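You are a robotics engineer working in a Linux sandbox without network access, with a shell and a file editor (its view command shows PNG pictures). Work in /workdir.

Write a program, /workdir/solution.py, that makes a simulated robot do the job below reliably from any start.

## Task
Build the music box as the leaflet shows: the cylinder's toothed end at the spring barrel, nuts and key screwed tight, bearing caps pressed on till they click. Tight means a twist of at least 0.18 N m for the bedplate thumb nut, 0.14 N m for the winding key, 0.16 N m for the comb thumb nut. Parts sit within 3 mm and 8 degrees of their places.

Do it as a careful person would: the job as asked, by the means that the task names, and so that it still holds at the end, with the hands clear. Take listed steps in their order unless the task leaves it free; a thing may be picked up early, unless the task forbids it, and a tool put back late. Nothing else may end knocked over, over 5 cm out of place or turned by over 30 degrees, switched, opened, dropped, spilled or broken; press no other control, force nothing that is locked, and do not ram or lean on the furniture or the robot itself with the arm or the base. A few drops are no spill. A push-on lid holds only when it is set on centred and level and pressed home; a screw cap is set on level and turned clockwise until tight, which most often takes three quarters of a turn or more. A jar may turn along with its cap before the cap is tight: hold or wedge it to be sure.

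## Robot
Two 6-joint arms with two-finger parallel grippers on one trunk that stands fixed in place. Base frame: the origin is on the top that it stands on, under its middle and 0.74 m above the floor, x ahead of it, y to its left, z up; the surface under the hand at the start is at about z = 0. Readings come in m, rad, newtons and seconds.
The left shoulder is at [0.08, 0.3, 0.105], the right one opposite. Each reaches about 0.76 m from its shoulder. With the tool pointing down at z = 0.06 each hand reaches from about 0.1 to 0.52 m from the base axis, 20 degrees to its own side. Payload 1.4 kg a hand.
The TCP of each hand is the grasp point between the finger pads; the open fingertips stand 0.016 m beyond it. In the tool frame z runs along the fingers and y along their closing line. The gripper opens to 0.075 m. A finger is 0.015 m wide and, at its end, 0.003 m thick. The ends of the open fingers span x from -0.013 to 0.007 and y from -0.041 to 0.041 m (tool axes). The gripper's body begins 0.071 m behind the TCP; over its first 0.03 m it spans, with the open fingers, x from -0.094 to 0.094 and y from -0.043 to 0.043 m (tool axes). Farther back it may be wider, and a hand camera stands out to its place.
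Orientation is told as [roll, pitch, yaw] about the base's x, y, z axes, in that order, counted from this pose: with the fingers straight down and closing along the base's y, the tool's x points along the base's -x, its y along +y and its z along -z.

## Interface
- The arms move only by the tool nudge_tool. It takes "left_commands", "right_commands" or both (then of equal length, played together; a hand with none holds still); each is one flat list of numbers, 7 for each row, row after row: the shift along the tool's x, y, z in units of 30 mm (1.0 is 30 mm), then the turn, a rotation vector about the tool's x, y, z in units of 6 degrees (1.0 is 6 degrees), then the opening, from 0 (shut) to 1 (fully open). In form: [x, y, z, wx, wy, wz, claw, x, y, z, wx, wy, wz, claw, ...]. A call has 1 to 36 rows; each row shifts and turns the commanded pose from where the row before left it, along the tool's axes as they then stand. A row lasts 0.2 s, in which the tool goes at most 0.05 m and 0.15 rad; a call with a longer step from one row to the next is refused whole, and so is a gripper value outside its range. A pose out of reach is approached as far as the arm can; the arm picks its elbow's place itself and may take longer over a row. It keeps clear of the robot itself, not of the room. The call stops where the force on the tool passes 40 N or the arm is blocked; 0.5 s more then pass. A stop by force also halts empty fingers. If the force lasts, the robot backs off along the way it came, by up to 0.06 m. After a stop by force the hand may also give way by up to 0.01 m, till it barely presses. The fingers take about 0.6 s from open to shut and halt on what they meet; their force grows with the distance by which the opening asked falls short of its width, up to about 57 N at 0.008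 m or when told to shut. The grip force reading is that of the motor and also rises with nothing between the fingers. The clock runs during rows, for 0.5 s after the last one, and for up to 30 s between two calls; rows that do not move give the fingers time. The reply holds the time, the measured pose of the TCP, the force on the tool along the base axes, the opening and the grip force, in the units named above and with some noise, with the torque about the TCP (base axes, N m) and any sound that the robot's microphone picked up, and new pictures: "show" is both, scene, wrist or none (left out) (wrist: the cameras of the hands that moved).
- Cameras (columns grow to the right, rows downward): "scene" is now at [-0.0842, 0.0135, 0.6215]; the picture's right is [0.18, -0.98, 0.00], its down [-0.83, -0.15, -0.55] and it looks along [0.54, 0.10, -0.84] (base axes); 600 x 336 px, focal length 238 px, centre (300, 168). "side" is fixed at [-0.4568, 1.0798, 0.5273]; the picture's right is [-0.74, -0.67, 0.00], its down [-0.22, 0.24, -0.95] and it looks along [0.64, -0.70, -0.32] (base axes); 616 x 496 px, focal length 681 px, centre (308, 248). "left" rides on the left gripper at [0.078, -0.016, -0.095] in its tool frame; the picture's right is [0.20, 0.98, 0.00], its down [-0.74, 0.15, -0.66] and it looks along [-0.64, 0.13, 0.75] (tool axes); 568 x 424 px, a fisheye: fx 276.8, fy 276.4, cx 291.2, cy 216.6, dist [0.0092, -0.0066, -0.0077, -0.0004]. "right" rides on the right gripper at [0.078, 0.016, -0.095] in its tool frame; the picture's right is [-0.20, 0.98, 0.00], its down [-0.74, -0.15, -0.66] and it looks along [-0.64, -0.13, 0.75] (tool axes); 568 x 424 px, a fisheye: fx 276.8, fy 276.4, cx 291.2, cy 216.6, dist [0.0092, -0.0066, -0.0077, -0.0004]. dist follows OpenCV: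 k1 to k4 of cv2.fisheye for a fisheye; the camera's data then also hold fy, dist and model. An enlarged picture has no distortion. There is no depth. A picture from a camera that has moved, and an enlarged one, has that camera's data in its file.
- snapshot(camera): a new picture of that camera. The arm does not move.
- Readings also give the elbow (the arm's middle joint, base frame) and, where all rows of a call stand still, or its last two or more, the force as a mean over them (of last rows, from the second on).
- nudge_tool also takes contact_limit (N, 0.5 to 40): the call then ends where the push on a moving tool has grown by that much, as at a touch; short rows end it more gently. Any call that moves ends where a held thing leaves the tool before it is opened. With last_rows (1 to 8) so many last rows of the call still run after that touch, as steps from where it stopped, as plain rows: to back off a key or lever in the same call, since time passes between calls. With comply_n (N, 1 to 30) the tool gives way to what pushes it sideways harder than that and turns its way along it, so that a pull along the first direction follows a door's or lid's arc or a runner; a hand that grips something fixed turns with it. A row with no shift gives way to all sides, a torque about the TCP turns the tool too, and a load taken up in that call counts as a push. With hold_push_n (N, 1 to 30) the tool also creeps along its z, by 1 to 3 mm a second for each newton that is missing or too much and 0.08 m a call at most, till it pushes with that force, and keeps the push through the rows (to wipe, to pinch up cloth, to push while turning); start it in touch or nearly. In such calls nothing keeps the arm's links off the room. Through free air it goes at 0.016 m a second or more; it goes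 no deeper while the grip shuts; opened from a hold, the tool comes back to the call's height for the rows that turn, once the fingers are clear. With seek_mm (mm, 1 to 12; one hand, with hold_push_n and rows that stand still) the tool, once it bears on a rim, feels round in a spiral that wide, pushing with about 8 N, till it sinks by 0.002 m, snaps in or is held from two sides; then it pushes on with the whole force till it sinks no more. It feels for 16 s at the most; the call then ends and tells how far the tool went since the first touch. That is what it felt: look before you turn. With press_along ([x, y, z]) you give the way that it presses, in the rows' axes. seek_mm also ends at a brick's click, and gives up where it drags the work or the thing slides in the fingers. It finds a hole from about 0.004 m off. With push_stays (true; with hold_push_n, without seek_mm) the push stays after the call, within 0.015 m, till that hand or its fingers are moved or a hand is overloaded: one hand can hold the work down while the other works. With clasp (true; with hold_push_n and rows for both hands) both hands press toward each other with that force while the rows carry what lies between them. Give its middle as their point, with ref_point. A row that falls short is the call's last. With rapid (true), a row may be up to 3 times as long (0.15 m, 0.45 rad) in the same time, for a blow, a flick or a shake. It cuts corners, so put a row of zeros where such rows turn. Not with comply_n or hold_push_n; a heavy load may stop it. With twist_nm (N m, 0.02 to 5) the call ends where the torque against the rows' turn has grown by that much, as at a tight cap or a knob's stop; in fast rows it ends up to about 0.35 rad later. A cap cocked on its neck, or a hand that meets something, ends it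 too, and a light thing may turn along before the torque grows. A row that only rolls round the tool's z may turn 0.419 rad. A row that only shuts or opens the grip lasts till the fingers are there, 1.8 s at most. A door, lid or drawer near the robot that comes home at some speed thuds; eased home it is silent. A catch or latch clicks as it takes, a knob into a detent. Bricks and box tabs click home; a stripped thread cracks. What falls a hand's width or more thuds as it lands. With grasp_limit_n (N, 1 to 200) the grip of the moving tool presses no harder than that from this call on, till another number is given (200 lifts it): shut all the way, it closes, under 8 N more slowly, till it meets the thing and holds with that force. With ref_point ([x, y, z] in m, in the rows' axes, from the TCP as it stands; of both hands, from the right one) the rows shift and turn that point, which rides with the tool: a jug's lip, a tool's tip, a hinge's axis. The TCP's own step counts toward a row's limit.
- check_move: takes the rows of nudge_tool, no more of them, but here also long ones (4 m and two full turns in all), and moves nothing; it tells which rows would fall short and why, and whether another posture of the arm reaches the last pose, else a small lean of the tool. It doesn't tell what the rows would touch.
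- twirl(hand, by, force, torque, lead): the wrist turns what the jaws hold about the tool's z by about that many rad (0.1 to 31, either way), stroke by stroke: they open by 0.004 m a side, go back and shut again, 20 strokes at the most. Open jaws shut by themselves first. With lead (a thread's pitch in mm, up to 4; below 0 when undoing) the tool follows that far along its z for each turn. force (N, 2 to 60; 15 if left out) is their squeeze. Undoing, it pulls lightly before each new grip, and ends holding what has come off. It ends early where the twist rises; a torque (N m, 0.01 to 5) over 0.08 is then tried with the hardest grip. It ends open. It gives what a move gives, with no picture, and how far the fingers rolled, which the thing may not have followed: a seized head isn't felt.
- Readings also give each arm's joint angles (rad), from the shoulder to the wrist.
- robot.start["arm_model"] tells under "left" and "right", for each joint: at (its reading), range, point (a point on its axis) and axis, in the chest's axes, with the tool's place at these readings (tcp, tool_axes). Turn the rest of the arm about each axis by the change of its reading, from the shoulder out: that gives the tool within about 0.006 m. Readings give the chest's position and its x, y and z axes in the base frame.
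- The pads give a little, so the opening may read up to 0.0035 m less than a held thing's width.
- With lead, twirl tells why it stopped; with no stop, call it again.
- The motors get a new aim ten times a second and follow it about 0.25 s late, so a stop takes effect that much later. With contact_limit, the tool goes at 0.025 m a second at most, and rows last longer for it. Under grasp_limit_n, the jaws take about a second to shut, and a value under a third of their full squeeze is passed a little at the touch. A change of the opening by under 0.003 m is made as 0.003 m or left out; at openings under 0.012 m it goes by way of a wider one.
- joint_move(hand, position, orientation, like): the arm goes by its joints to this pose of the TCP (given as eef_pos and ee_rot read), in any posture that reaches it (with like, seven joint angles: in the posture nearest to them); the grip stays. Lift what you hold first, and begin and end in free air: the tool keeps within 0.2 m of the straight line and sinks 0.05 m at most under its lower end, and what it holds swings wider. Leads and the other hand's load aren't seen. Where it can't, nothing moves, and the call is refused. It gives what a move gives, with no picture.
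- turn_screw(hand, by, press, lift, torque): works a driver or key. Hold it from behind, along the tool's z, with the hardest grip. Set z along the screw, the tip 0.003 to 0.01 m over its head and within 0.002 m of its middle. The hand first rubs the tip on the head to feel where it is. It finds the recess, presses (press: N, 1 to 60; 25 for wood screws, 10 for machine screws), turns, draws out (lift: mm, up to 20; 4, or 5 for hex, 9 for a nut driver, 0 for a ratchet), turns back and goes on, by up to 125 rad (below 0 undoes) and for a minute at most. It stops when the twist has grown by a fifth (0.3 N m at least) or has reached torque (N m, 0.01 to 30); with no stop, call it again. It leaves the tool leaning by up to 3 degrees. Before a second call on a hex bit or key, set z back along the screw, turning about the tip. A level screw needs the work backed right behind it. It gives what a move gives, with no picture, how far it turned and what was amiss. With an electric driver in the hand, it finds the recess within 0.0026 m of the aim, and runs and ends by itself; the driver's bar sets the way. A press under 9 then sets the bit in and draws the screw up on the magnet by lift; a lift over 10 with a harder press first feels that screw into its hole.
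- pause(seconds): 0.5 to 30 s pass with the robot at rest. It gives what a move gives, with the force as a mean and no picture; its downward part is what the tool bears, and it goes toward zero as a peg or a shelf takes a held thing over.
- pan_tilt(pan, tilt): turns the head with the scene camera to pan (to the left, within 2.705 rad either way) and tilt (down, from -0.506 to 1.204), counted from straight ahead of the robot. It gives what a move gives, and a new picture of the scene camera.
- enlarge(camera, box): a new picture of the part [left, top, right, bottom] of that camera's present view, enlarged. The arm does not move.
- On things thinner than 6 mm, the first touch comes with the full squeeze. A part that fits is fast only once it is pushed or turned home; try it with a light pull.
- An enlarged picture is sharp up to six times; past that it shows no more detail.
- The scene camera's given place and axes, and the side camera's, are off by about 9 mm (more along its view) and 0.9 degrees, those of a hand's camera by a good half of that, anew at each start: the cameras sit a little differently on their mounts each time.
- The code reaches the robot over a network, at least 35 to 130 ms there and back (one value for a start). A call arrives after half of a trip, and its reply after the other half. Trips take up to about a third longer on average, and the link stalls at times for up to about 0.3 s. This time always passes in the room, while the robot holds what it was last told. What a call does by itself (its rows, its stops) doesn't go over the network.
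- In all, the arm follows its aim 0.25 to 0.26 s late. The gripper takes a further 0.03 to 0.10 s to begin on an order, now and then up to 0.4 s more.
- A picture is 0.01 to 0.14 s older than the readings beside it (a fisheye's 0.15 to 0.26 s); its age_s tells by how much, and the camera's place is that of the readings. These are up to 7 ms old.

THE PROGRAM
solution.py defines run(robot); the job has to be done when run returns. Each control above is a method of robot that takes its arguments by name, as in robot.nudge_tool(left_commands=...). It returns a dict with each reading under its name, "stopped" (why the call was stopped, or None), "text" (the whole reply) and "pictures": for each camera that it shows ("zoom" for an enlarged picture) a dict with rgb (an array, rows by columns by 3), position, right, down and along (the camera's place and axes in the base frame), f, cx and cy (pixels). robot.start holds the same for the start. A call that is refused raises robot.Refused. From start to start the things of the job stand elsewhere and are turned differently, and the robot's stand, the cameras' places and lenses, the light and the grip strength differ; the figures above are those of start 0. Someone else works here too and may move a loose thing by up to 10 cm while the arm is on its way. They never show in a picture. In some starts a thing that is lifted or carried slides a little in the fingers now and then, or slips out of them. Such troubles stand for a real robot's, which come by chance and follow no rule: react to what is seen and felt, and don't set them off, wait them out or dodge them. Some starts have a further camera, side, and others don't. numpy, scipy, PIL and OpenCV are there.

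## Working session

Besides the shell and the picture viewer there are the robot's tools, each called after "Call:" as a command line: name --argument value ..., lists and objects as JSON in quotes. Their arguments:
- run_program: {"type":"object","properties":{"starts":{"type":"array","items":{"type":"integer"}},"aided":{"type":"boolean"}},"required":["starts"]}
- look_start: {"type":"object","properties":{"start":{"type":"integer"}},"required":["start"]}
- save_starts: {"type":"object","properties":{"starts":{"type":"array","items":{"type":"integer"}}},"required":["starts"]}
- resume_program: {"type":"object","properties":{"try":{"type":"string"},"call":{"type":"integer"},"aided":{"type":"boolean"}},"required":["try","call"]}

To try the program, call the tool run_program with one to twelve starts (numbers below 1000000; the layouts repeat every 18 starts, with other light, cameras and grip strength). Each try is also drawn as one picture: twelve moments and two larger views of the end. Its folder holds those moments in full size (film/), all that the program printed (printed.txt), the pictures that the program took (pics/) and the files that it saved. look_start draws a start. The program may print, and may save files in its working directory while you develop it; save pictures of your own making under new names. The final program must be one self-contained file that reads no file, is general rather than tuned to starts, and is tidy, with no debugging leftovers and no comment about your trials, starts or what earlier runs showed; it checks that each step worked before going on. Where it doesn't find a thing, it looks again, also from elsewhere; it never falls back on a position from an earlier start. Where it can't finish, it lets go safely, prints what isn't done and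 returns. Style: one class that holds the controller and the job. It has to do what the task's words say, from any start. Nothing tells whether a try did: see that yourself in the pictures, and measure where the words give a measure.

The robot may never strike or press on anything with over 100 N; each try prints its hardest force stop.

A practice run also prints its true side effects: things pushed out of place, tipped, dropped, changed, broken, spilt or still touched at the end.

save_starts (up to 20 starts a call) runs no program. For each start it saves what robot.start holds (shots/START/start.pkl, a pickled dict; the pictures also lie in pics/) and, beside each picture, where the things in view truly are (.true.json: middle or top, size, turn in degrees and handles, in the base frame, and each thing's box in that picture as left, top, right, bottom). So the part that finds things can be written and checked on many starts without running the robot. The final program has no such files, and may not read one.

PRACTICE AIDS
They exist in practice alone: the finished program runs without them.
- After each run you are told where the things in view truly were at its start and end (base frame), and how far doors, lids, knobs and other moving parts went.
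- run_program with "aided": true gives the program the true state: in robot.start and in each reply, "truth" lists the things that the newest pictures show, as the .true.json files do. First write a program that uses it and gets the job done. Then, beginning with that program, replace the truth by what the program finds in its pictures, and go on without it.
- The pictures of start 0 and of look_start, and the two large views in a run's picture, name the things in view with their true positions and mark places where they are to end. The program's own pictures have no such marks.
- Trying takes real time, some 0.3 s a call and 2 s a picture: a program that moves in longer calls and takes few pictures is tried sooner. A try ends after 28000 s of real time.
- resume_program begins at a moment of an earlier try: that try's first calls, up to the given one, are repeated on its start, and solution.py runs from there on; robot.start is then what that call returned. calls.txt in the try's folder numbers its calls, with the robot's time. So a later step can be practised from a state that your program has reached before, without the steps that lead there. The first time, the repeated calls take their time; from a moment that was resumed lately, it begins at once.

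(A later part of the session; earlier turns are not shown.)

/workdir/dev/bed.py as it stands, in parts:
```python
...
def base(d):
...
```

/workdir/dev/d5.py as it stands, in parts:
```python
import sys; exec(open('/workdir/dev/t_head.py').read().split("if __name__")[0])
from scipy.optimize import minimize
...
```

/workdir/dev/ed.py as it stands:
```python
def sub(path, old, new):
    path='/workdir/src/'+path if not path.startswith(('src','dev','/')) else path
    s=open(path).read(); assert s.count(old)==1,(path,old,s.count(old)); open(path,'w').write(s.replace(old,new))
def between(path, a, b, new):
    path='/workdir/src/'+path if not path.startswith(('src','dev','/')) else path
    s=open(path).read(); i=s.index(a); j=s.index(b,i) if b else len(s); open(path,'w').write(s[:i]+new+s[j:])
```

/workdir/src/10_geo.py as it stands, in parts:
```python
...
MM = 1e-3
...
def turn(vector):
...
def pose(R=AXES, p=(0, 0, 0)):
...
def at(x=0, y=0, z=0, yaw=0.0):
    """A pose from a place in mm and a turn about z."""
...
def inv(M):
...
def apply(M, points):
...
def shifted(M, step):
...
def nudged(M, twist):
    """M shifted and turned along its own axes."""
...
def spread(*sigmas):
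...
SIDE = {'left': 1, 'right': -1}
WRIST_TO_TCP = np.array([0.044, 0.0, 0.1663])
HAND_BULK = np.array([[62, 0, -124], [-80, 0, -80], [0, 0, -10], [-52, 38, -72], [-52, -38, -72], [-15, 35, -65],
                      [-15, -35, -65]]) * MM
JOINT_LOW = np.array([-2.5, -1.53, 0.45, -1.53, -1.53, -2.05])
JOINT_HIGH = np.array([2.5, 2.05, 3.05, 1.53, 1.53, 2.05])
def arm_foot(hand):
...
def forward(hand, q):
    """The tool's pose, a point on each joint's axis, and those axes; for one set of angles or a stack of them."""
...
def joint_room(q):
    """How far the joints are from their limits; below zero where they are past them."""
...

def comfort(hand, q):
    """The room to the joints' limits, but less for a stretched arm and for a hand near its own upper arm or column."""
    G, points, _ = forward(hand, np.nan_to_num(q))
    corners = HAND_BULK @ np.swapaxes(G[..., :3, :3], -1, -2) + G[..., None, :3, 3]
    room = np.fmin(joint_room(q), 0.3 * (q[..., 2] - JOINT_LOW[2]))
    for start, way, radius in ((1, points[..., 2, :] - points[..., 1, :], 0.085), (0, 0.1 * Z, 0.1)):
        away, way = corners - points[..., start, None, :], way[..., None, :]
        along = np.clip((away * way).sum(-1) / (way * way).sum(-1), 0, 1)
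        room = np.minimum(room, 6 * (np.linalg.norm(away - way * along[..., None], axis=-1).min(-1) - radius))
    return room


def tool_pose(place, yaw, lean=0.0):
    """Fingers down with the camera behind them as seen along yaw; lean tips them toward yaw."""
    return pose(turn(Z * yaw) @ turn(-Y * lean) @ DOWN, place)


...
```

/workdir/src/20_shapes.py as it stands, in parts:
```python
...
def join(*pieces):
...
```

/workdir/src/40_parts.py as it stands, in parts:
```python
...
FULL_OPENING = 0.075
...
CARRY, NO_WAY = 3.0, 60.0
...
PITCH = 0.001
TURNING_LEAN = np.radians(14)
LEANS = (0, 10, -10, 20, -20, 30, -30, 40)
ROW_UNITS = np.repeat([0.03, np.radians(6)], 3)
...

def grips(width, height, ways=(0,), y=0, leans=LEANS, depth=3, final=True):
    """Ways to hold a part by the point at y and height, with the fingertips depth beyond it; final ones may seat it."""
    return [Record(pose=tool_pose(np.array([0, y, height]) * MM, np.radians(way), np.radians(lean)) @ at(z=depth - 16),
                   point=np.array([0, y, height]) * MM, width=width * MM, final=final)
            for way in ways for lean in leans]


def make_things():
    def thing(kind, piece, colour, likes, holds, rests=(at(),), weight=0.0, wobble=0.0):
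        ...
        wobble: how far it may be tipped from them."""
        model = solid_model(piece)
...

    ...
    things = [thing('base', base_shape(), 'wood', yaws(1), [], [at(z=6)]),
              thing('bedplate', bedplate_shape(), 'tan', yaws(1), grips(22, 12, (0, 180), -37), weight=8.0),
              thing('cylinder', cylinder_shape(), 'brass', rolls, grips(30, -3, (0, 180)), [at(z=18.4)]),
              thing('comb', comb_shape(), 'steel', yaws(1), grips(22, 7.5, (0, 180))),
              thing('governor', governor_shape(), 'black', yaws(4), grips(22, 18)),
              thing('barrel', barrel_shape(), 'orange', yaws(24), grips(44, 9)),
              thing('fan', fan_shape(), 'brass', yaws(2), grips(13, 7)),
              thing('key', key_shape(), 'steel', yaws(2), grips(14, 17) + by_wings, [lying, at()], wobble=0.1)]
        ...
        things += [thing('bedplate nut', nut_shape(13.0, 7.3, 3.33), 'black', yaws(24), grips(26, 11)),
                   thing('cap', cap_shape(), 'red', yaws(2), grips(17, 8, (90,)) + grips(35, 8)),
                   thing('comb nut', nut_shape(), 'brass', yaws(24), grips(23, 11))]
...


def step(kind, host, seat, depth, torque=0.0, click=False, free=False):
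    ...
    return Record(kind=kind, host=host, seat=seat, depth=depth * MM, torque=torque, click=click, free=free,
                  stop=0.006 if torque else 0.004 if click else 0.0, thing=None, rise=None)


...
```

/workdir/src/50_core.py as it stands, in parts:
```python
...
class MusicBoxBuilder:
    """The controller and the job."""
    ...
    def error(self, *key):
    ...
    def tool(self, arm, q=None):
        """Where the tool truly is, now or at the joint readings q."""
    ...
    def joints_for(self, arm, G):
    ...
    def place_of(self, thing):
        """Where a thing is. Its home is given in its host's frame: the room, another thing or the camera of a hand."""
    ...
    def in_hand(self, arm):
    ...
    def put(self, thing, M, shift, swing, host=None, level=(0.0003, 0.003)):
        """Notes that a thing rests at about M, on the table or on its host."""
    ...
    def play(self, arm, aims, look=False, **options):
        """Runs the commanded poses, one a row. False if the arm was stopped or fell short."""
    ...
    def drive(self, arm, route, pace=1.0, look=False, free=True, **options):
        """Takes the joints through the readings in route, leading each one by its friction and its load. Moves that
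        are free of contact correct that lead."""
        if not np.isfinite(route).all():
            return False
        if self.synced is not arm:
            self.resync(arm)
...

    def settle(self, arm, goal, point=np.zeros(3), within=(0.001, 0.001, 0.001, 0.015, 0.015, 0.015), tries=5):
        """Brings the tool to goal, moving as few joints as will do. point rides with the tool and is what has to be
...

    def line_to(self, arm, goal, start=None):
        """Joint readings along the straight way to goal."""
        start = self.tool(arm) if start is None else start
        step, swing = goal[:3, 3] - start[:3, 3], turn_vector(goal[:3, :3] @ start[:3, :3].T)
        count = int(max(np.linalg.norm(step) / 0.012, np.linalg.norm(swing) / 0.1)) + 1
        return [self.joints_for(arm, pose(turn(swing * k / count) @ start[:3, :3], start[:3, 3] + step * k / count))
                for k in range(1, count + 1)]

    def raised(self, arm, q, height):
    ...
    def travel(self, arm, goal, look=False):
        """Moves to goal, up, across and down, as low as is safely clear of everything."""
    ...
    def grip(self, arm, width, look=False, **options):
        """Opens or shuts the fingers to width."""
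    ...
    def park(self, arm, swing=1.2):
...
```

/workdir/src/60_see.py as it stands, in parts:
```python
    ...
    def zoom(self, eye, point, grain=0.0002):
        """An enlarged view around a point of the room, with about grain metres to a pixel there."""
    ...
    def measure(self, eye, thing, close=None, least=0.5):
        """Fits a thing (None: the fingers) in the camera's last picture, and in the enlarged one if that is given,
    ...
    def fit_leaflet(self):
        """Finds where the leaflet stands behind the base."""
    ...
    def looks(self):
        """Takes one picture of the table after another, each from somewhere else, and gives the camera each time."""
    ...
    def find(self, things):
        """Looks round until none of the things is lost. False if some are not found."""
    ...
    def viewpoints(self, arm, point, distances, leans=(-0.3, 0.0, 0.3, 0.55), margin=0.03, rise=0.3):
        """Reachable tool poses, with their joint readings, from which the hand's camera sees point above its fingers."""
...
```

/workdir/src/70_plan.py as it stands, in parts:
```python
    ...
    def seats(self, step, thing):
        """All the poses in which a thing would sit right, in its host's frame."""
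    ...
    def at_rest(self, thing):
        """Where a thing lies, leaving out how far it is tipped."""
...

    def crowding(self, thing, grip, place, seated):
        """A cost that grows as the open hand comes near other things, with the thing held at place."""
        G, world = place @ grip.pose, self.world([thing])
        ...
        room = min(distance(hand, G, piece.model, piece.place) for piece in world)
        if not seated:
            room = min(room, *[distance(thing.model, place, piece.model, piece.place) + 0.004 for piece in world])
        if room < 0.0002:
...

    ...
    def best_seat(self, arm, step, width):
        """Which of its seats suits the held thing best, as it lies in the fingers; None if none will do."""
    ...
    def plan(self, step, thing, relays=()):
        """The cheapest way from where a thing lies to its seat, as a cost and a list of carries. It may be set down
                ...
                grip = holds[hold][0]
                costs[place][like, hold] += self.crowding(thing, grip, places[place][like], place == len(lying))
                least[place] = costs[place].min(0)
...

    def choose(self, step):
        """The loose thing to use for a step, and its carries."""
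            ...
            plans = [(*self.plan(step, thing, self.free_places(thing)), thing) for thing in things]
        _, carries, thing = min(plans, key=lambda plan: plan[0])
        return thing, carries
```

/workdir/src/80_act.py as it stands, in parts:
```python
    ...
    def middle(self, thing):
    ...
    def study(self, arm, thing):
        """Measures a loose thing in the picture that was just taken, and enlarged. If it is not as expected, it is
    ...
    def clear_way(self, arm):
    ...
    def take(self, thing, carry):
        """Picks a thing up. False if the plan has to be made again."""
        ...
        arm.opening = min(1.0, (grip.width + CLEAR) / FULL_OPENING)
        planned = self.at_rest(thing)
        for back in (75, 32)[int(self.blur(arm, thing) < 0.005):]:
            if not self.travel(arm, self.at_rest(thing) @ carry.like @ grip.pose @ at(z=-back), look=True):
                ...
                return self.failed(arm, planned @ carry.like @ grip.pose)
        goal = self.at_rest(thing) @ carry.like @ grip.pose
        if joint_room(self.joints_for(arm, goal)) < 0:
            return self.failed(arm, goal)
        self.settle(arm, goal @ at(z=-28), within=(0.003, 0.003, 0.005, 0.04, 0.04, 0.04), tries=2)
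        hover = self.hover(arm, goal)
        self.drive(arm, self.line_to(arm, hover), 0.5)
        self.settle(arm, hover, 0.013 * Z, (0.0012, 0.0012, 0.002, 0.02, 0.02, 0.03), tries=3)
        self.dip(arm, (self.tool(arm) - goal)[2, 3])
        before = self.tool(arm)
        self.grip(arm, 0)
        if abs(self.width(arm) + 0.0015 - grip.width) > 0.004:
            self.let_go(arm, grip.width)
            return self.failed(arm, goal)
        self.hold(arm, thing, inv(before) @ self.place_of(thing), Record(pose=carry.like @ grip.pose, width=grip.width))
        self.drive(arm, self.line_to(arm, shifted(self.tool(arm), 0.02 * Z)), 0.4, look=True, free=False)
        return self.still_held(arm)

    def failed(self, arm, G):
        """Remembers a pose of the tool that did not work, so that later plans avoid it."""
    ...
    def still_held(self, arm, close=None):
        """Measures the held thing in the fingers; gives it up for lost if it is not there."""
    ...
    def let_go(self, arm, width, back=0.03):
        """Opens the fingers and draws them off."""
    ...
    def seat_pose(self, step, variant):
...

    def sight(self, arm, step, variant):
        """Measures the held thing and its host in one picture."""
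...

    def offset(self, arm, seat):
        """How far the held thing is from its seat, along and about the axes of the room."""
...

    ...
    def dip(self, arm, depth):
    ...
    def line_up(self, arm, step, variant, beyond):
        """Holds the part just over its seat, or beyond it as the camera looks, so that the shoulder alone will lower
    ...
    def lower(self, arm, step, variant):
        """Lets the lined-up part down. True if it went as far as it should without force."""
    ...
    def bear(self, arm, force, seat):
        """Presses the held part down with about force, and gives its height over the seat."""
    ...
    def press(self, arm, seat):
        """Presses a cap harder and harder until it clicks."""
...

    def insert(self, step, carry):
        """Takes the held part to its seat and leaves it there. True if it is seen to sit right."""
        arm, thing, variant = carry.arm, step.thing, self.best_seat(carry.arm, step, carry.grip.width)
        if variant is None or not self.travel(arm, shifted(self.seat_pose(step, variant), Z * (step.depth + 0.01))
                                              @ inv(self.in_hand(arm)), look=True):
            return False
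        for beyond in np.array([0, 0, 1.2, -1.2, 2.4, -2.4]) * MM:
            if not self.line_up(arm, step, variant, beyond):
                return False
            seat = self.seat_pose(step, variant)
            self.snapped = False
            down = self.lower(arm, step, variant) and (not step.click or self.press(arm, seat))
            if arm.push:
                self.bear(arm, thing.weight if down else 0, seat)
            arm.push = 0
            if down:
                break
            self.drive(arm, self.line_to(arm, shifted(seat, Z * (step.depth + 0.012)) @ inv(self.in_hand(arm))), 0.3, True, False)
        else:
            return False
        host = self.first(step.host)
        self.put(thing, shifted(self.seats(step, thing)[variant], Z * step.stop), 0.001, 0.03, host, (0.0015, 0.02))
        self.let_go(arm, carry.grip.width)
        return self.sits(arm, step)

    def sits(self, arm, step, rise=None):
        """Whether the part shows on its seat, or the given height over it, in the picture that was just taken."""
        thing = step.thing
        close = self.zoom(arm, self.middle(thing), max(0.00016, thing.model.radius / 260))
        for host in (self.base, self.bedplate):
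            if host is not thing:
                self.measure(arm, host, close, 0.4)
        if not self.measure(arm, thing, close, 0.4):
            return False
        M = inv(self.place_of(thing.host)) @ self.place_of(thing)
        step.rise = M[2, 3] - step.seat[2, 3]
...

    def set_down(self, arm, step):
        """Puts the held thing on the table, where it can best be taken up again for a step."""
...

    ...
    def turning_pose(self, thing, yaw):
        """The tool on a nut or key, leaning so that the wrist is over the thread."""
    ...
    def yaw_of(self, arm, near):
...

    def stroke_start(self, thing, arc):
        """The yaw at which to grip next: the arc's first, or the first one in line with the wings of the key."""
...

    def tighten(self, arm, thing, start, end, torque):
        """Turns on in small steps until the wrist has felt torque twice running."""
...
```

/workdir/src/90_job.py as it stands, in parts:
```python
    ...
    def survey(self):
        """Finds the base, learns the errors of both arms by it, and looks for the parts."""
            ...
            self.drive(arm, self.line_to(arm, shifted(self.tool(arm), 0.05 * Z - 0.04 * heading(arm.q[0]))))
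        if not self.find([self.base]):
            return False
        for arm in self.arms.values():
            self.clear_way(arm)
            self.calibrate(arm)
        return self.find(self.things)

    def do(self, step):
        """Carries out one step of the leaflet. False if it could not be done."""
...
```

```bash
cd /workdir
cat > /tmp/e5.py <<'E'
import sys; sys.path.insert(0,'/workdir/dev')
from ed import *
f='src/10_geo.py'
between(f,"HAND_BULK = ","JOINT_LOW","""HAND_BALLS = np.array([(77, -20, -113, 23), (-78, 0, -87, 39), (-9, 32, -9, 25), (-9, -32, -9, 25), (-65, 37, -59, 31),
                       (-65, -37, -59, 31), (-5, 51, -58, 18), (-5, -51, -58, 18)]) * MM
""")
between(f,"def comfort(","def tool_pose",'''def comfort(hand, q):
    """The room to the joints' limits, but less for a stretched arm and for a hand near its own upper arm or foot."""
    G, points, _ = forward(hand, np.nan_to_num(q))
    balls = HAND_BALLS[:, :3] * [1, SIDE[hand], 1] @ np.swapaxes(G[..., :3, :3], -1, -2) + G[..., None, :3, 3]
    room = np.fmin(joint_room(q), 0.3 * (q[..., 2] - JOINT_LOW[2]))
    foot, shoulder, elbow = (points[..., k, None, :] for k in range(3))
    for start, end, radius in ((shoulder, elbow, 0.041), (foot + 0.063 * Z, foot + 0.104 * Z, 0.048),
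                               (foot + [0, -0.07, 0.041], foot + [0, 0.07, 0.041], 0.038)):
        along = np.clip(((balls - start) * (end - start)).sum(-1) / np.square(end - start).sum(-1), 0, 1)
        apart = np.linalg.norm(balls - start - (end - start) * along[..., None], axis=-1) - HAND_BALLS[:, 3] - radius
        room = np.minimum(room, 6 * apart.min(-1))
    return room


''')
f='src/40_parts.py'
sub(f,"LEANS = (0, 10, -10, 20, -20, 30, -30, 40)","LEANS = (0, 10, -10, 20, -20, 30, -30, 40, -38, 48)")
between(f,"def grips(","def make_things",'''def grips(width, height, ways=(0,), x=0, y=0, leans=LEANS, depth=3, final=True):
    """Ways to hold a part by a point, with the fingertips depth beyond it; final ones may seat it. A hand that leans
    far holds a little higher, to keep the corner of its fingers off what is underneath."""
    point = np.array([x, y, height]) * MM
    return [Record(pose=tool_pose(point + Z * MM * 2 * (25 < lean < 50), np.radians(way), np.radians(lean)) @ at(z=depth - 16),
                   point=point, width=width * MM, final=final) for way in ways for lean in leans]


def end_grips(width, height, ways, x=0, y=0):
    """Holds near either end of a long part, which only serve to bring it to a better place."""
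    return [grip for side in (1, -1) for grip in grips(width, height, ways, side * x, side * y, final=False)]


''')
sub(f,"grips(22, 12, (0, 180), -37)","grips(22, 12, (0, 180), y=-37)")
sub(f,"rolls, grips(30, -3, (0, 180)), [at","rolls, grips(30, -3, (0, 180)) + end_grips(30, -3, (0, 180), 30), [at")
sub(f,"grips(22, 7.5, (0, 180)))","grips(22, 7.5, (0, 180)) + end_grips(22, 7.5, (0, 180), 35))")
sub(f,"grips(13, 7))","grips(13, 7) + grips(40, 7, (90,), final=False))")
sub(f,"grips(17, 8, (90,)) + grips(35, 8))","grips(17, 8, (90,)) + grips(35, 8) + end_grips(17, 8, (90,), y=10))")
E
python3 /tmp/e5.py; python3 dev/build.py x_g; (python3 dev/t_why.py 0 1 2 3 4 5 6 7 8 > /tmp/o1 2>&1 & python3 dev/t_why.py 9 10 11 12 13 14 15 16 17 > /tmp/o2 2>&1; wait; cat /tmp/o1 /tmp/o2)
```

```text
16 key [0.13 0.37] yaw -8 cost inf reach 1 with approach 1 uncrowded 0 relays 2160
```

```bash
cd /workdir && sed -n '/^def grips/,/^def step/p' src/40_parts.py
```

```text
def grips(width, height, ways=(0,), x=0, y=0, leans=LEANS, depth=3, final=True):
    """Ways to hold a part by a point, with the fingertips depth beyond it; final ones may seat it. A hand that leans
    far holds a little higher, to keep the corner of its fingers off what is underneath."""
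    point = np.array([x, y, height]) * MM
    return [Record(pose=tool_pose(point + Z * MM * 2 * (25 < lean < 50), np.radians(way), np.radians(lean)) @ at(z=depth - 16),
                   point=point, width=width * MM, final=final) for way in ways for lean in leans]


def end_grips(width, height, ways, x=0, y=0):
    """Holds near either end of a long part, which only serve to bring it to a better place."""
    return [grip for side in (1, -1) for grip in grips(width, height, ways, side * x, side * y, final=False)]


def make_things():
    def thing(kind, piece, colour, likes, holds, rests=(at(),), weight=0.0, wobble=0.0):
        """likes: the turns that leave it looking the same; rests: the ways in which it can lie on the table;
        wobble: how far it may be tipped from them."""
        model = solid_model(piece)
        holds = [grip for grip in holds if distance(hand_model(round((grip.width + CLEAR) / MM)), grip.pose, model, at()) > 0]
        return Record(kind=kind, model=model, colour=colour, likes=likes, grips=holds, rests=rests, weight=weight, wobble=wobble,
                      state='lost', host=None, home=None)

    rolls = pose(spin(0, np.radians(np.arange(0, 360, 15))))
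    lying = pose(spin(0, np.pi / 2), np.array([0, 14, 7]) * MM)
    by_wings = [grip for leans, depth in (((55, -55, 70, -70, 90, -90, 110, -110, 125, -125), 4.5), ((-41,), 1.5))
                for grip in grips(42, 21, (90,), leans=leans, depth=depth, final=False)]
    things = [thing('base', base_shape(), 'wood', yaws(1), [], [at(z=6)]),
              thing('bedplate', bedplate_shape(), 'tan', yaws(1), grips(22, 12, (0, 180), y=-37), weight=8.0),
              thing('cylinder', cylinder_shape(), 'brass', rolls, grips(30, -3, (0, 180)) + end_grips(30, -3, (0, 180), 30), [at(z=18.4)]),
              thing('comb', comb_shape(), 'steel', yaws(1), grips(22, 7.5, (0, 180)) + end_grips(22, 7.5, (0, 180), 35)),
              thing('governor', governor_shape(), 'black', yaws(4), grips(22, 18)),
              thing('barrel', barrel_shape(), 'orange', yaws(24), grips(44, 9)),
              thing('fan', fan_shape(), 'brass', yaws(2), grips(13, 7) + grips(40, 7, (90,), final=False)),
              thing('key', key_shape(), 'steel', yaws(2), grips(14, 17) + by_wings, [lying, at()], wobble=0.1)]
    for _ in range(2):
        things += [thing('bedplate nut', nut_shape(13.0, 7.3, 3.33), 'black', yaws(24), grips(26, 11)),
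                   thing('cap', cap_shape(), 'red', yaws(2), grips(17, 8, (90,)) + grips(35, 8) + end_grips(17, 8, (90,), y=10)),
                   thing('comb nut', nut_shape(), 'brass', yaws(24), grips(23, 11))]
    things += [thing(size + ' bell', bell_shape(radius), 'steel', yaws(24), grips(14, 21))
               for size, radius in (('large', 25), ('middle', 21.5), ('small', 18))]
    for number, one in enumerate(things):
        one.name = (one.kind, number)
    return things


def step(kind, host, seat, depth, torque=0.0, click=False, free=False):
```

```bash
cd /workdir && (python3 dev/t_plan.py 0 1 2 3 4 5 6 7 8 > /tmp/o1 2>&1 & python3 dev/t_plan.py 9 10 11 12 13 14 15 16 17 > /tmp/o2 2>&1; wait; cat /tmp/o1 /tmp/o2)
```

```text
0 (0.39,0.08) 6s bedp l4, Bn l4/3.8, Bn l4/3.8, cyli r6, cap l4, cap ll17, comb l7, Cn l5/3.8, Cn r5/3.6, gove r6, barr l4, fan r5, key rl13/3.8, larg r9, midd l5, smal r7
1 (0.40,-0.13) 5s bedp l7, Bn l4/3.8, Bn r5/3.8, cyli r6, cap r5, cap lr9, comb r5, Cn r5/3.8, Cn r6/3.8, gove r4, barr l5, fan r5, key llr19/2.6, larg r6, midd r5, smal r5
2 (0.39,0.28) 3s bedp l5, Bn l4/3.8, Bn l4/3.8, cyli l5, cap l4, cap l5, comb l4, Cn l5/3.8, Cn l8/3.8, gove l5, barr l5, fan l5, key ll12/3.8, larg l7, midd l5, smal rl13
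3 (0.40,0.28) 2s bedp l9, Bn l4/3.8, Bn l4/3.8, cyli l5, cap l4, cap l4, comb l5, Cn l4/3.8, Cn l9/3.8, gove l4, barr l5, fan r10, key ll12/3.8, larg l6, midd rl14, smal l5
4 (0.39,0.28) 4s bedp l5, Bn l4/3.8, Bn l4/3.8, cyli l9, cap l4, cap l4, comb rl10, Cn l4/3.8, Cn r10/3.8, gove rl9, barr l5, fan l5, key lll17/3.8, larg l5, midd l5, smal l5
5 (0.40,0.34) 3s bedp l6, Bn l4/3.8, Bn l4/3.8, cyli l5, cap l4, cap l5, comb rl10, Cn l4/3.8, Cn l5/3.8, gove l4, barr l7, fan l7, key lll16/3.8, larg l5, midd l5, smal l5
6 (0.40,0.22) 11s bedp l4, Bn l4/3.8, Bn l4/3.8, cyli rl10, cap l4, cap l5, comb l5, Cn l6/3.8, Cn r8/3.8, gove l4, barr l5, fan l5, key ll12/3.8, larg l5, midd l5, smal l5
7 (0.39,-0.03) 4s bedp ll12, Bn l4/3.8, Bn l6/3.8, cyli r5, cap l4, cap l7, comb lr8, Cn r5/3.2, Cn r5/3.8, gove r5, barr l5, fan r5, key lll16/3.2, larg r7, midd r6, smal r5
8 (0.29,0.34) 5s bedp ll14, Bn l4/3.8, Bn l4/3.8, cyli l4, cap l4, cap l6, comb ll11, Cn l5/3.8, Cn l6/3.8, gove rl18, barr l6, fan l5, key lll18/3.8, larg l5, midd l4, smal l4
9 (0.39,-0.02) 2s bedp l5, Bn l4/3.8, Bn l6/3.8, cyli r7, cap l4, cap l7, comb r5, Cn r5/3.2, Cn r5/3.6, gove r5, barr l5, fan r5, key ll13/3.2, larg r7, midd r6, smal r5
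10 (0.35,-0.06) 14s bedp l5, Bn l4/3.8, Bn l6/3.8, cyli rr8, cap l4, cap r7, comb rr15, Cn r5/3.8, Cn r5/3.8, gove r4, barr l5, fan r5, key lll16/3.4, larg l6, midd r5, smal r6
11 (0.41,0.18) 3s bedp l4, Bn l4/3.8, Bn l4/3.8, cyli l6, cap l4, cap l5, comb r9, Cn l4/3.8, Cn l5/3.8, gove l5, barr l5, fan rl11, key ll12/3.8, larg l6, midd l5, smal l8
12 (0.40,0.28) 3s bedp l5, Bn l4/3.8, Bn l4/3.8, cyli l5, cap l4, cap l4, comb l4, Cn l6/3.8, Cn l10/3.8, gove rl9, barr l5, fan l5, key lll17/3.8, larg l5, midd l5, smal l5
13 (0.41,0.10) 2s bedp l4, Bn l4/3.8, Bn l4/3.8, cyli r6, cap l4, cap l5, comb r7, Cn r7/3.8, Cn r6/3.6, gove r7, barr l4, fan r6, key lll16/3.8, larg l9, midd r9, smal l6
14 (0.40,0.09) 2s bedp ll13, Bn l4/3.8, Bn l5/3.8, cyli r7, cap l4, cap l5, comb l4, Cn r7/3.8, Cn r5/3.6, gove r6, barr l4, fan r6, key ll14/3.8, larg r10, midd r8, smal r7
15 (0.41,0.27) 4s bedp l9, Bn l4/3.8, Bn l4/3.8, cyli l5, cap l4, cap ll10, comb l5, Cn l6/3.8, Cn l8/3.8, gove l5, barr l5, fan l6, key ll15/3.8, larg l5, midd l5, smal l5
16 (0.28,0.23) 3s bedp l4, Bn l4/1.7, Bn l4/3.8, cyli l4, cap l5, cap l5, comb l4, Cn l5/3.8, Cn l7/3.8, gove rl10, barr l4, fan r6, KEY INF(0.13,0.37)/3.8, larg l5, midd l8, smal l4
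17 (0.29,0.27) 2s bedp l6, Bn l4/3.8, Bn l4/3.8, cyli l4, cap l4, cap l5, comb l5, Cn l5/3.8, Cn l5/3.8, gove l4, barr l4, fan l5, key ll13/3.8, larg l4, midd l7, smal l5
```

```bash
cd /workdir && cat > /tmp/e6.py <<'E'
import sys; sys.path.insert(0,'/workdir/dev')
from ed import *
f='src/40_parts.py'
sub(f,"    things = [thing('base'","""    by_ends = [Record(pose=inv(lying) @ grip.pose, width=grip.width, final=False) for grip in grips(26, 7, (0, 180), y=1)]
    things = [thing('base'""")
sub(f,"grips(14, 17) + by_wings,","grips(14, 17) + by_wings + by_ends,")
sub(f,"thing=None, rise=None)","thing=None, rise=None, done=False)")
f='src/70_plan.py'
sub(f,"places[place][like], place == len(lying))","places[place][like], place in (0, len(lying)))")
sub(f,"def crowding(self, thing, grip, place, seated):","def crowding(self, thing, grip, place, given):")
sub(f,"with the thing held at place.\"\"\"","with the thing held at place; and as the\n        thing itself does, unless that place is given.\"\"\"")
sub(f,"        if not seated:\n","        if not given:\n")
sub(f,"""        _, carries, thing = min(plans, key=lambda plan: plan[0])
        return thing, carries
""","""        cost, carries, thing = min(plans, key=lambda plan: plan[0])
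        return thing, carries if cost < NO_WAY else []
""")
f='src/80_act.py'
between(f,"        planned = self.at_rest(thing)\n","        before = self.tool(arm)\n","""        goal = self.at_rest(thing) @ carry.like @ grip.pose
        far = [back for back in (75, 55) if comfort(arm.name, self.joints_for(arm, goal @ at(z=-back))) > 0.03]
        for back in far[:1] + [32]:
            if not (self.travel(arm, goal @ at(z=-back), look=True) and self.study(arm, thing)):
                return self.failed(arm, goal)
            goal = self.at_rest(thing) @ carry.like @ grip.pose
            if comfort(arm.name, self.joints_for(arm, goal)) < 0:
                return self.failed(arm, goal)
        self.settle(arm, goal @ at(z=-28), within=(0.003, 0.003, 0.005, 0.04, 0.04, 0.04), tries=2)
        hover = self.hover(arm, goal)
        if not (self.drive(arm, self.line_to(arm, hover), 0.5)
                and self.settle(arm, hover, 0.013 * Z, (0.0012, 0.0012, 0.002, 0.02, 0.02, 0.03), tries=3) < 4):
            self.let_go(arm, grip.width)
            return self.failed(arm, goal)
        self.dip(arm, (self.tool(arm) - goal)[2, 3])
        lift = 0.02 if self.place_of(thing)[2, 3] < 0.025 else 0.045
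""")
sub(f,"shifted(self.tool(arm), 0.02 * Z)), 0.4, look=True, free=False)\n        return self.still_held(arm)","shifted(self.tool(arm), lift * Z), keep=True), 0.4, look=True, free=False)\n        return self.still_held(arm)".replace(", keep=True",""))
sub('src/50_core.py','''        return [self.joints_for(arm, pose(turn(swing * k / count) @ start[:3, :3], start[:3, 3] + step * k / count))
                for k in range(1, count + 1)]
''','''        route = [self.joints_for(arm, pose(turn(swing * k / count) @ start[:3, :3], start[:3, 3] + step * k / count))
                 for k in range(1, count + 1)]
        return list(itertools.takewhile(lambda q: joint_room(q) > -0.03, route))
''')
sub('src/50_core.py','"""Joint readings along the straight way to goal."""','"""Joint readings along the straight way to goal, as far as it is in reach."""')
sub('src/50_core.py','''    def line_to(self, arm, goal, start=None):''','''    def line_to(self, arm, goal):''')
sub('src/50_core.py','''        start = self.tool(arm) if start is None else start
''','''        start = self.tool(arm)
''')
sub('src/50_core.py','''        if not np.isfinite(route).all():
            return False
''','''        if not (len(route) and np.isfinite(route).all()):
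            if look:
                self.play(arm, [], look)
            return False
''')
between(f,"    def sight(self","    def offset(self",'''    def see_box(self, arm, step, close):
        """Measures what a step's part is fitted to. If none of it is as expected, the base may have been shifted."""
        hosts = [self.base] + [thing for thing in (self.bedplate, self.first('governor'))
                               if thing.state == 'fitted' and thing is not step.thing and thing.kind in ('bedplate', step.host)]
        for shift in (0.003, 0.008, None):
            if any([self.measure(arm, host, close, 0.4) for host in hosts]):
                return True
            if shift:
                slot = self.slots[self.base.name]
                self.doubt[slot, slot] += spread(shift, shift, 0, 0, 0, 6 * shift)
        return False

    def sight(self, arm, step, variant):
        """Measures the held thing and its host in one picture."""
        close = self.zoom(arm, apply(self.seat_pose(step, variant), Z * step.depth), 0.00016)
        return self.see_box(arm, step, close) & self.still_held(arm, close)

''')
sub(f,'''        for host in (self.base, self.bedplate):
            if host is not thing:
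                self.measure(arm, host, close, 0.4)
        if not self.measure(arm, thing, close, 0.4):
            return False
''','''        self.see_box(arm, step, close)
        if not self.measure(arm, thing, close, 0.4):
            return None
''')
sub(f,'''    def sits(self, arm, step, rise=None):
        """Whether the part shows on its seat, or the given height over it, in the picture that was just taken."""''','''    def sits(self, arm, step):
        """Whether the part is on its seat in the picture that was just taken; None if it does not show."""''')
between(f,"    def insert(self","    def sits(self",'''    def insert(self, step, carry):
        """Takes the held part to its seat and leaves it there. True if it is seen to sit right."""
        arm, thing, variant = carry.arm, step.thing, self.best_seat(carry.arm, step, carry.grip.width)
        if variant is None:
            return self.failed(arm, carry.goal @ carry.grip.pose)
        goal = self.seat_pose(step, variant) @ inv(self.in_hand(arm))
        if not (self.travel(arm, shifted(goal, Z * (step.depth + 0.01)), look=True) and self.mate(arm, step, variant)):
            return self.failed(arm, goal)
        self.put(thing, shifted(self.seats(step, thing)[variant], Z * step.stop), 0.001, 0.03, self.first(step.host), (0.0015, 0.02))
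        step.rise = step.stop
        self.let_go(arm, carry.grip.width)
        return self.sits(arm, step)

    def mate(self, arm, step, variant):
        """Lowers the held part onto its seat, aiming a little nearer or farther if it catches."""
        for beyond in np.array([0, 0, 1.2, -1.2, 2.4, -2.4]) * MM:
            if not self.line_up(arm, step, variant, beyond):
                break
            seat, self.snapped = self.seat_pose(step, variant), False
            down = self.lower(arm, step, variant) and (not step.click or self.press(arm, seat))
            if arm.push:
                self.bear(arm, step.thing.weight if down else 0, seat)
            arm.push = 0
            if down:
                return True
            self.drive(arm, self.line_to(arm, shifted(seat, Z * (step.depth + 0.012)) @ inv(self.in_hand(arm))), 0.3, True, False)
        return False

''')
sub(f,'''    def set_down(self''','''    def inspect(self, step):
        """Looks at a fitted part from other sides. If it does not sit right, it counts as loose or lost again."""
        thing, home, verdicts = step.thing, step.thing.home, []
        arm = min(self.arms.values(), key=lambda arm: np.linalg.norm(self.middle(thing) - arm_foot(arm.name)))
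        self.clear_way(arm)
        arm.opening, options = 1.0, self.viewpoints(arm, self.middle(thing), (0.17, 0.22), margin=0.02)
        for roll in (0, 1.0, -1.0)[:len(options)]:
            self.put(thing, home, 0.002, 0.1, thing.host, (0.005, 0.1))
            if self.travel(arm, min(options, key=lambda option: abs(option[1][5] - roll) + abs(option[1][4]))[0], look=True):
                verdicts.append((self.sits(arm, step), self.place_of(thing)))
                if verdicts[-1][0]:
                    return True
        seen = [place for verdict, place in verdicts if verdict is not None]
        self.put(thing, seen[-1] if seen else self.place_of(thing), 0.002, 0.05, level=(0.002, 0.05))
        thing.state = 'loose' if seen else 'lost'
        return False

    def set_down(self''')
between(f,"    def stroke_start(self","    def tighten(self",'''    def wings(self, thing, arc):
        """The yaw at which to grip next: the arc's first, or the first one in line with the wings of the key. Where
        the arc is short, that may lie a little before it; the closing fingers then turn the key the rest of the way."""
        if thing.kind != 'key':
            return arc[0]
        first = max(arc[0] + 0.15, arc[-1] + np.pi + 0.15)
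        return first - (first - np.arctan2(*self.place_of(thing)[1::-1, 0])) % np.pi

    def screw(self, step):
        """Turns a nut or the key home, stroke by stroke. True once it has borne well over its torque on its seat."""
        thing, width = step.thing, step.thing.grips[0].width
        arm, arc = max([(arm, self.arc(arm, thing)) for arm in self.arms.values()], key=lambda pair: len(pair[1]))
        if len(arc) < 6:
            return False
        self.clear_way(arm)
        arm.opening, lift, yaw = (width + 0.014) / FULL_OPENING, 0.02 * (thing.kind == 'key'), None
        for stroke in range(int(70 / (0.1 * len(arc)))):
            look, start = lift or stroke % 3 == 0 or step.rise < 0.0015, min(self.wings(thing, arc), arc[0] + 0.1)
            if yaw is not None:
                self.roll(arm, thing, np.linspace(yaw, start, 30), 3, lift, look=look)
            elif not self.travel(arm, shifted(self.turning_pose(thing, start), 0.02 * Z), look=True):
                return False
            if look:
                self.put(thing, nudged(thing.home, self.error(thing.name)), 0.0004, 0.15, thing.host, (0.002, 0.01))
                if not self.sits(arm, step):
                    return False
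            before = self.wings(thing, arc)
            start = min(before, arc[0] + 0.1)
            if lift or yaw is None:
                self.settle(arm, shifted(self.turning_pose(thing, start), 0.02 * Z), within=(0.003, 0.003, 0.005, 0.05, 0.05, 0.1))
                self.drive(arm, self.line_to(arm, self.turning_pose(thing, start)), 0.7)
            self.settle(arm, self.turning_pose(thing, start), within=(0.003, 0.003, 0.002, 0.04, 0.04, 0.2), tries=3)
            self.grip(arm, 0)
            start, near = self.yaw_of(arm, start), step.rise < 0.0012
            end = start - np.pi if lift and start - np.pi > arc[-1] else arc[-1]
            free = self.roll(arm, thing, np.linspace(start, end, 30)[1:], 0.8 if near else 3, twist_nm=0.25)
            tight = near and not free and self.tighten(arm, thing, self.yaw_of(arm, arc.mean()), arc[-1], step.torque + 0.2)
            yaw = self.yaw_of(arm, arc.mean())
            sunk = (before - yaw) / (2 * np.pi) * PITCH
            step.rise, thing.home = step.rise - sunk, nudged(thing.home, self.error(thing.name)) @ at(0, 0, -sunk / MM, yaw - before)
            self.error(thing.name)[:] = 0
            if tight:
                self.let_go(arm, width - 0.002)
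                return True
            self.grip(arm, width + 0.014)
        return False

''')
between('src/90_job.py',"    def do(self","",'''    def advance(self, step):
        """Makes the next move toward a step, from whatever state the last one has left. True once the step is done."""
        for arm in self.arms.values():
            if arm.held:
                self.play(arm, [], look=True)
                if self.still_held(arm):
                    self.set_down(arm, step)
        if step.thing and step.thing.state == 'fitted':
            return self.inspect(step) and (not step.torque or self.screw(step))
        if not self.find([thing for thing in self.things if thing.kind == step.kind]):
            if not any(thing.kind == step.kind and thing.state == 'loose' for thing in self.things):
                raise Stuck('the ' + step.kind + ' was not found')
        step.thing, carries = self.choose(step)
        if not carries:
            raise Stuck('no hand can bring the ' + step.kind + ' to its place')
        if not self.take(step.thing, carries[0]) or not carries[0].last:
            return False
        return self.insert(step, carries[0]) and (not step.torque or self.screw(step))

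    def do(self, step):
        for _ in range(16):
            try:
                step.done = self.advance(step)
            except self.robot.Refused:
                self.synced = None
            if step.done:
                return
        raise Stuck('the ' + step.kind + ' would not go home')

    def withdraw(self):
        """Lets go of whatever is held, and takes both hands clear."""
        for arm in self.arms.values():
            if arm.held:
                self.set_down(arm, next(step for step in self.steps if step.thing is arm.held))
            self.park(arm)

    def build(self):
        try:
            self.survey()
            for step in self.steps:
                self.do(step)
        except Stuck as reason:
            print('Stopped:', reason)
        finally:
            self.withdraw()
        left = [step.kind for step in self.steps if not step.done]
        print('Not done: ' + ', '.join(left) if left else 'The music box is built.')


class Stuck(Exception):
    """The job cannot go on."""


def run(robot):
    MusicBoxBuilder(robot).build()
''')
sub('src/90_job.py','''        if not self.find([self.base]):
            return False
''','''        if not self.find([self.base]):
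            raise Stuck('the base was not found')
''')
sub('src/90_job.py',"        return self.find(self.things)\n","        self.find(self.things)\n")
E
python3 /tmp/e6.py; cat dev/build.py; python3 dev/build.py x_g; python3 dev/t_plan.py 16 1 8
```

```text
import sys,glob
s=''.join(open(f).read().rstrip('\n')+('\n\n\n' if f[-12:] and int(f.split('/')[-1][:2])<50 else '\n\n') for f in sorted(glob.glob('/workdir/src/[0-9]*.py')))
if len(sys.argv)>1:
    if 'def run(' in s: s=s[:s.index('def run(')]
    s+=''.join(open('/workdir/dev/%s.py'%n).read()+'\n' for n in ('harness','probe',sys.argv[1]))
open('/workdir/solution.py','w').write(s.rstrip('\n')+'\n'); compile(s,'s','exec')
16 (0.28,0.23) 4s bedp l4, Bn l4/1.7, Bn l4/3.8, cyli l4, cap l5, cap l5, comb l4, Cn l5/3.8, Cn l7/3.8, gove rl10, barr l4, fan r6, KEY INF(0.13,0.37)/3.8, larg l5, midd l8, smal l4
1 (0.40,-0.13) 5s bedp l7, Bn l4/3.8, Bn r5/3.8, cyli r6, cap r5, cap lr9, comb r5, Cn r5/3.8, Cn r6/3.8, gove r4, barr l5, fan r5, key llr19/2.6, larg r6, midd r5, smal r5
8 (0.29,0.34) 6s bedp ll14, Bn l4/3.8, Bn l4/3.8, cyli l4, cap l4, cap l6, comb ll11, Cn l5/3.8, Cn l6/3.8, gove rl18, barr l6, fan l5, key lll17/3.8, larg l5, midd l4, smal l4
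```

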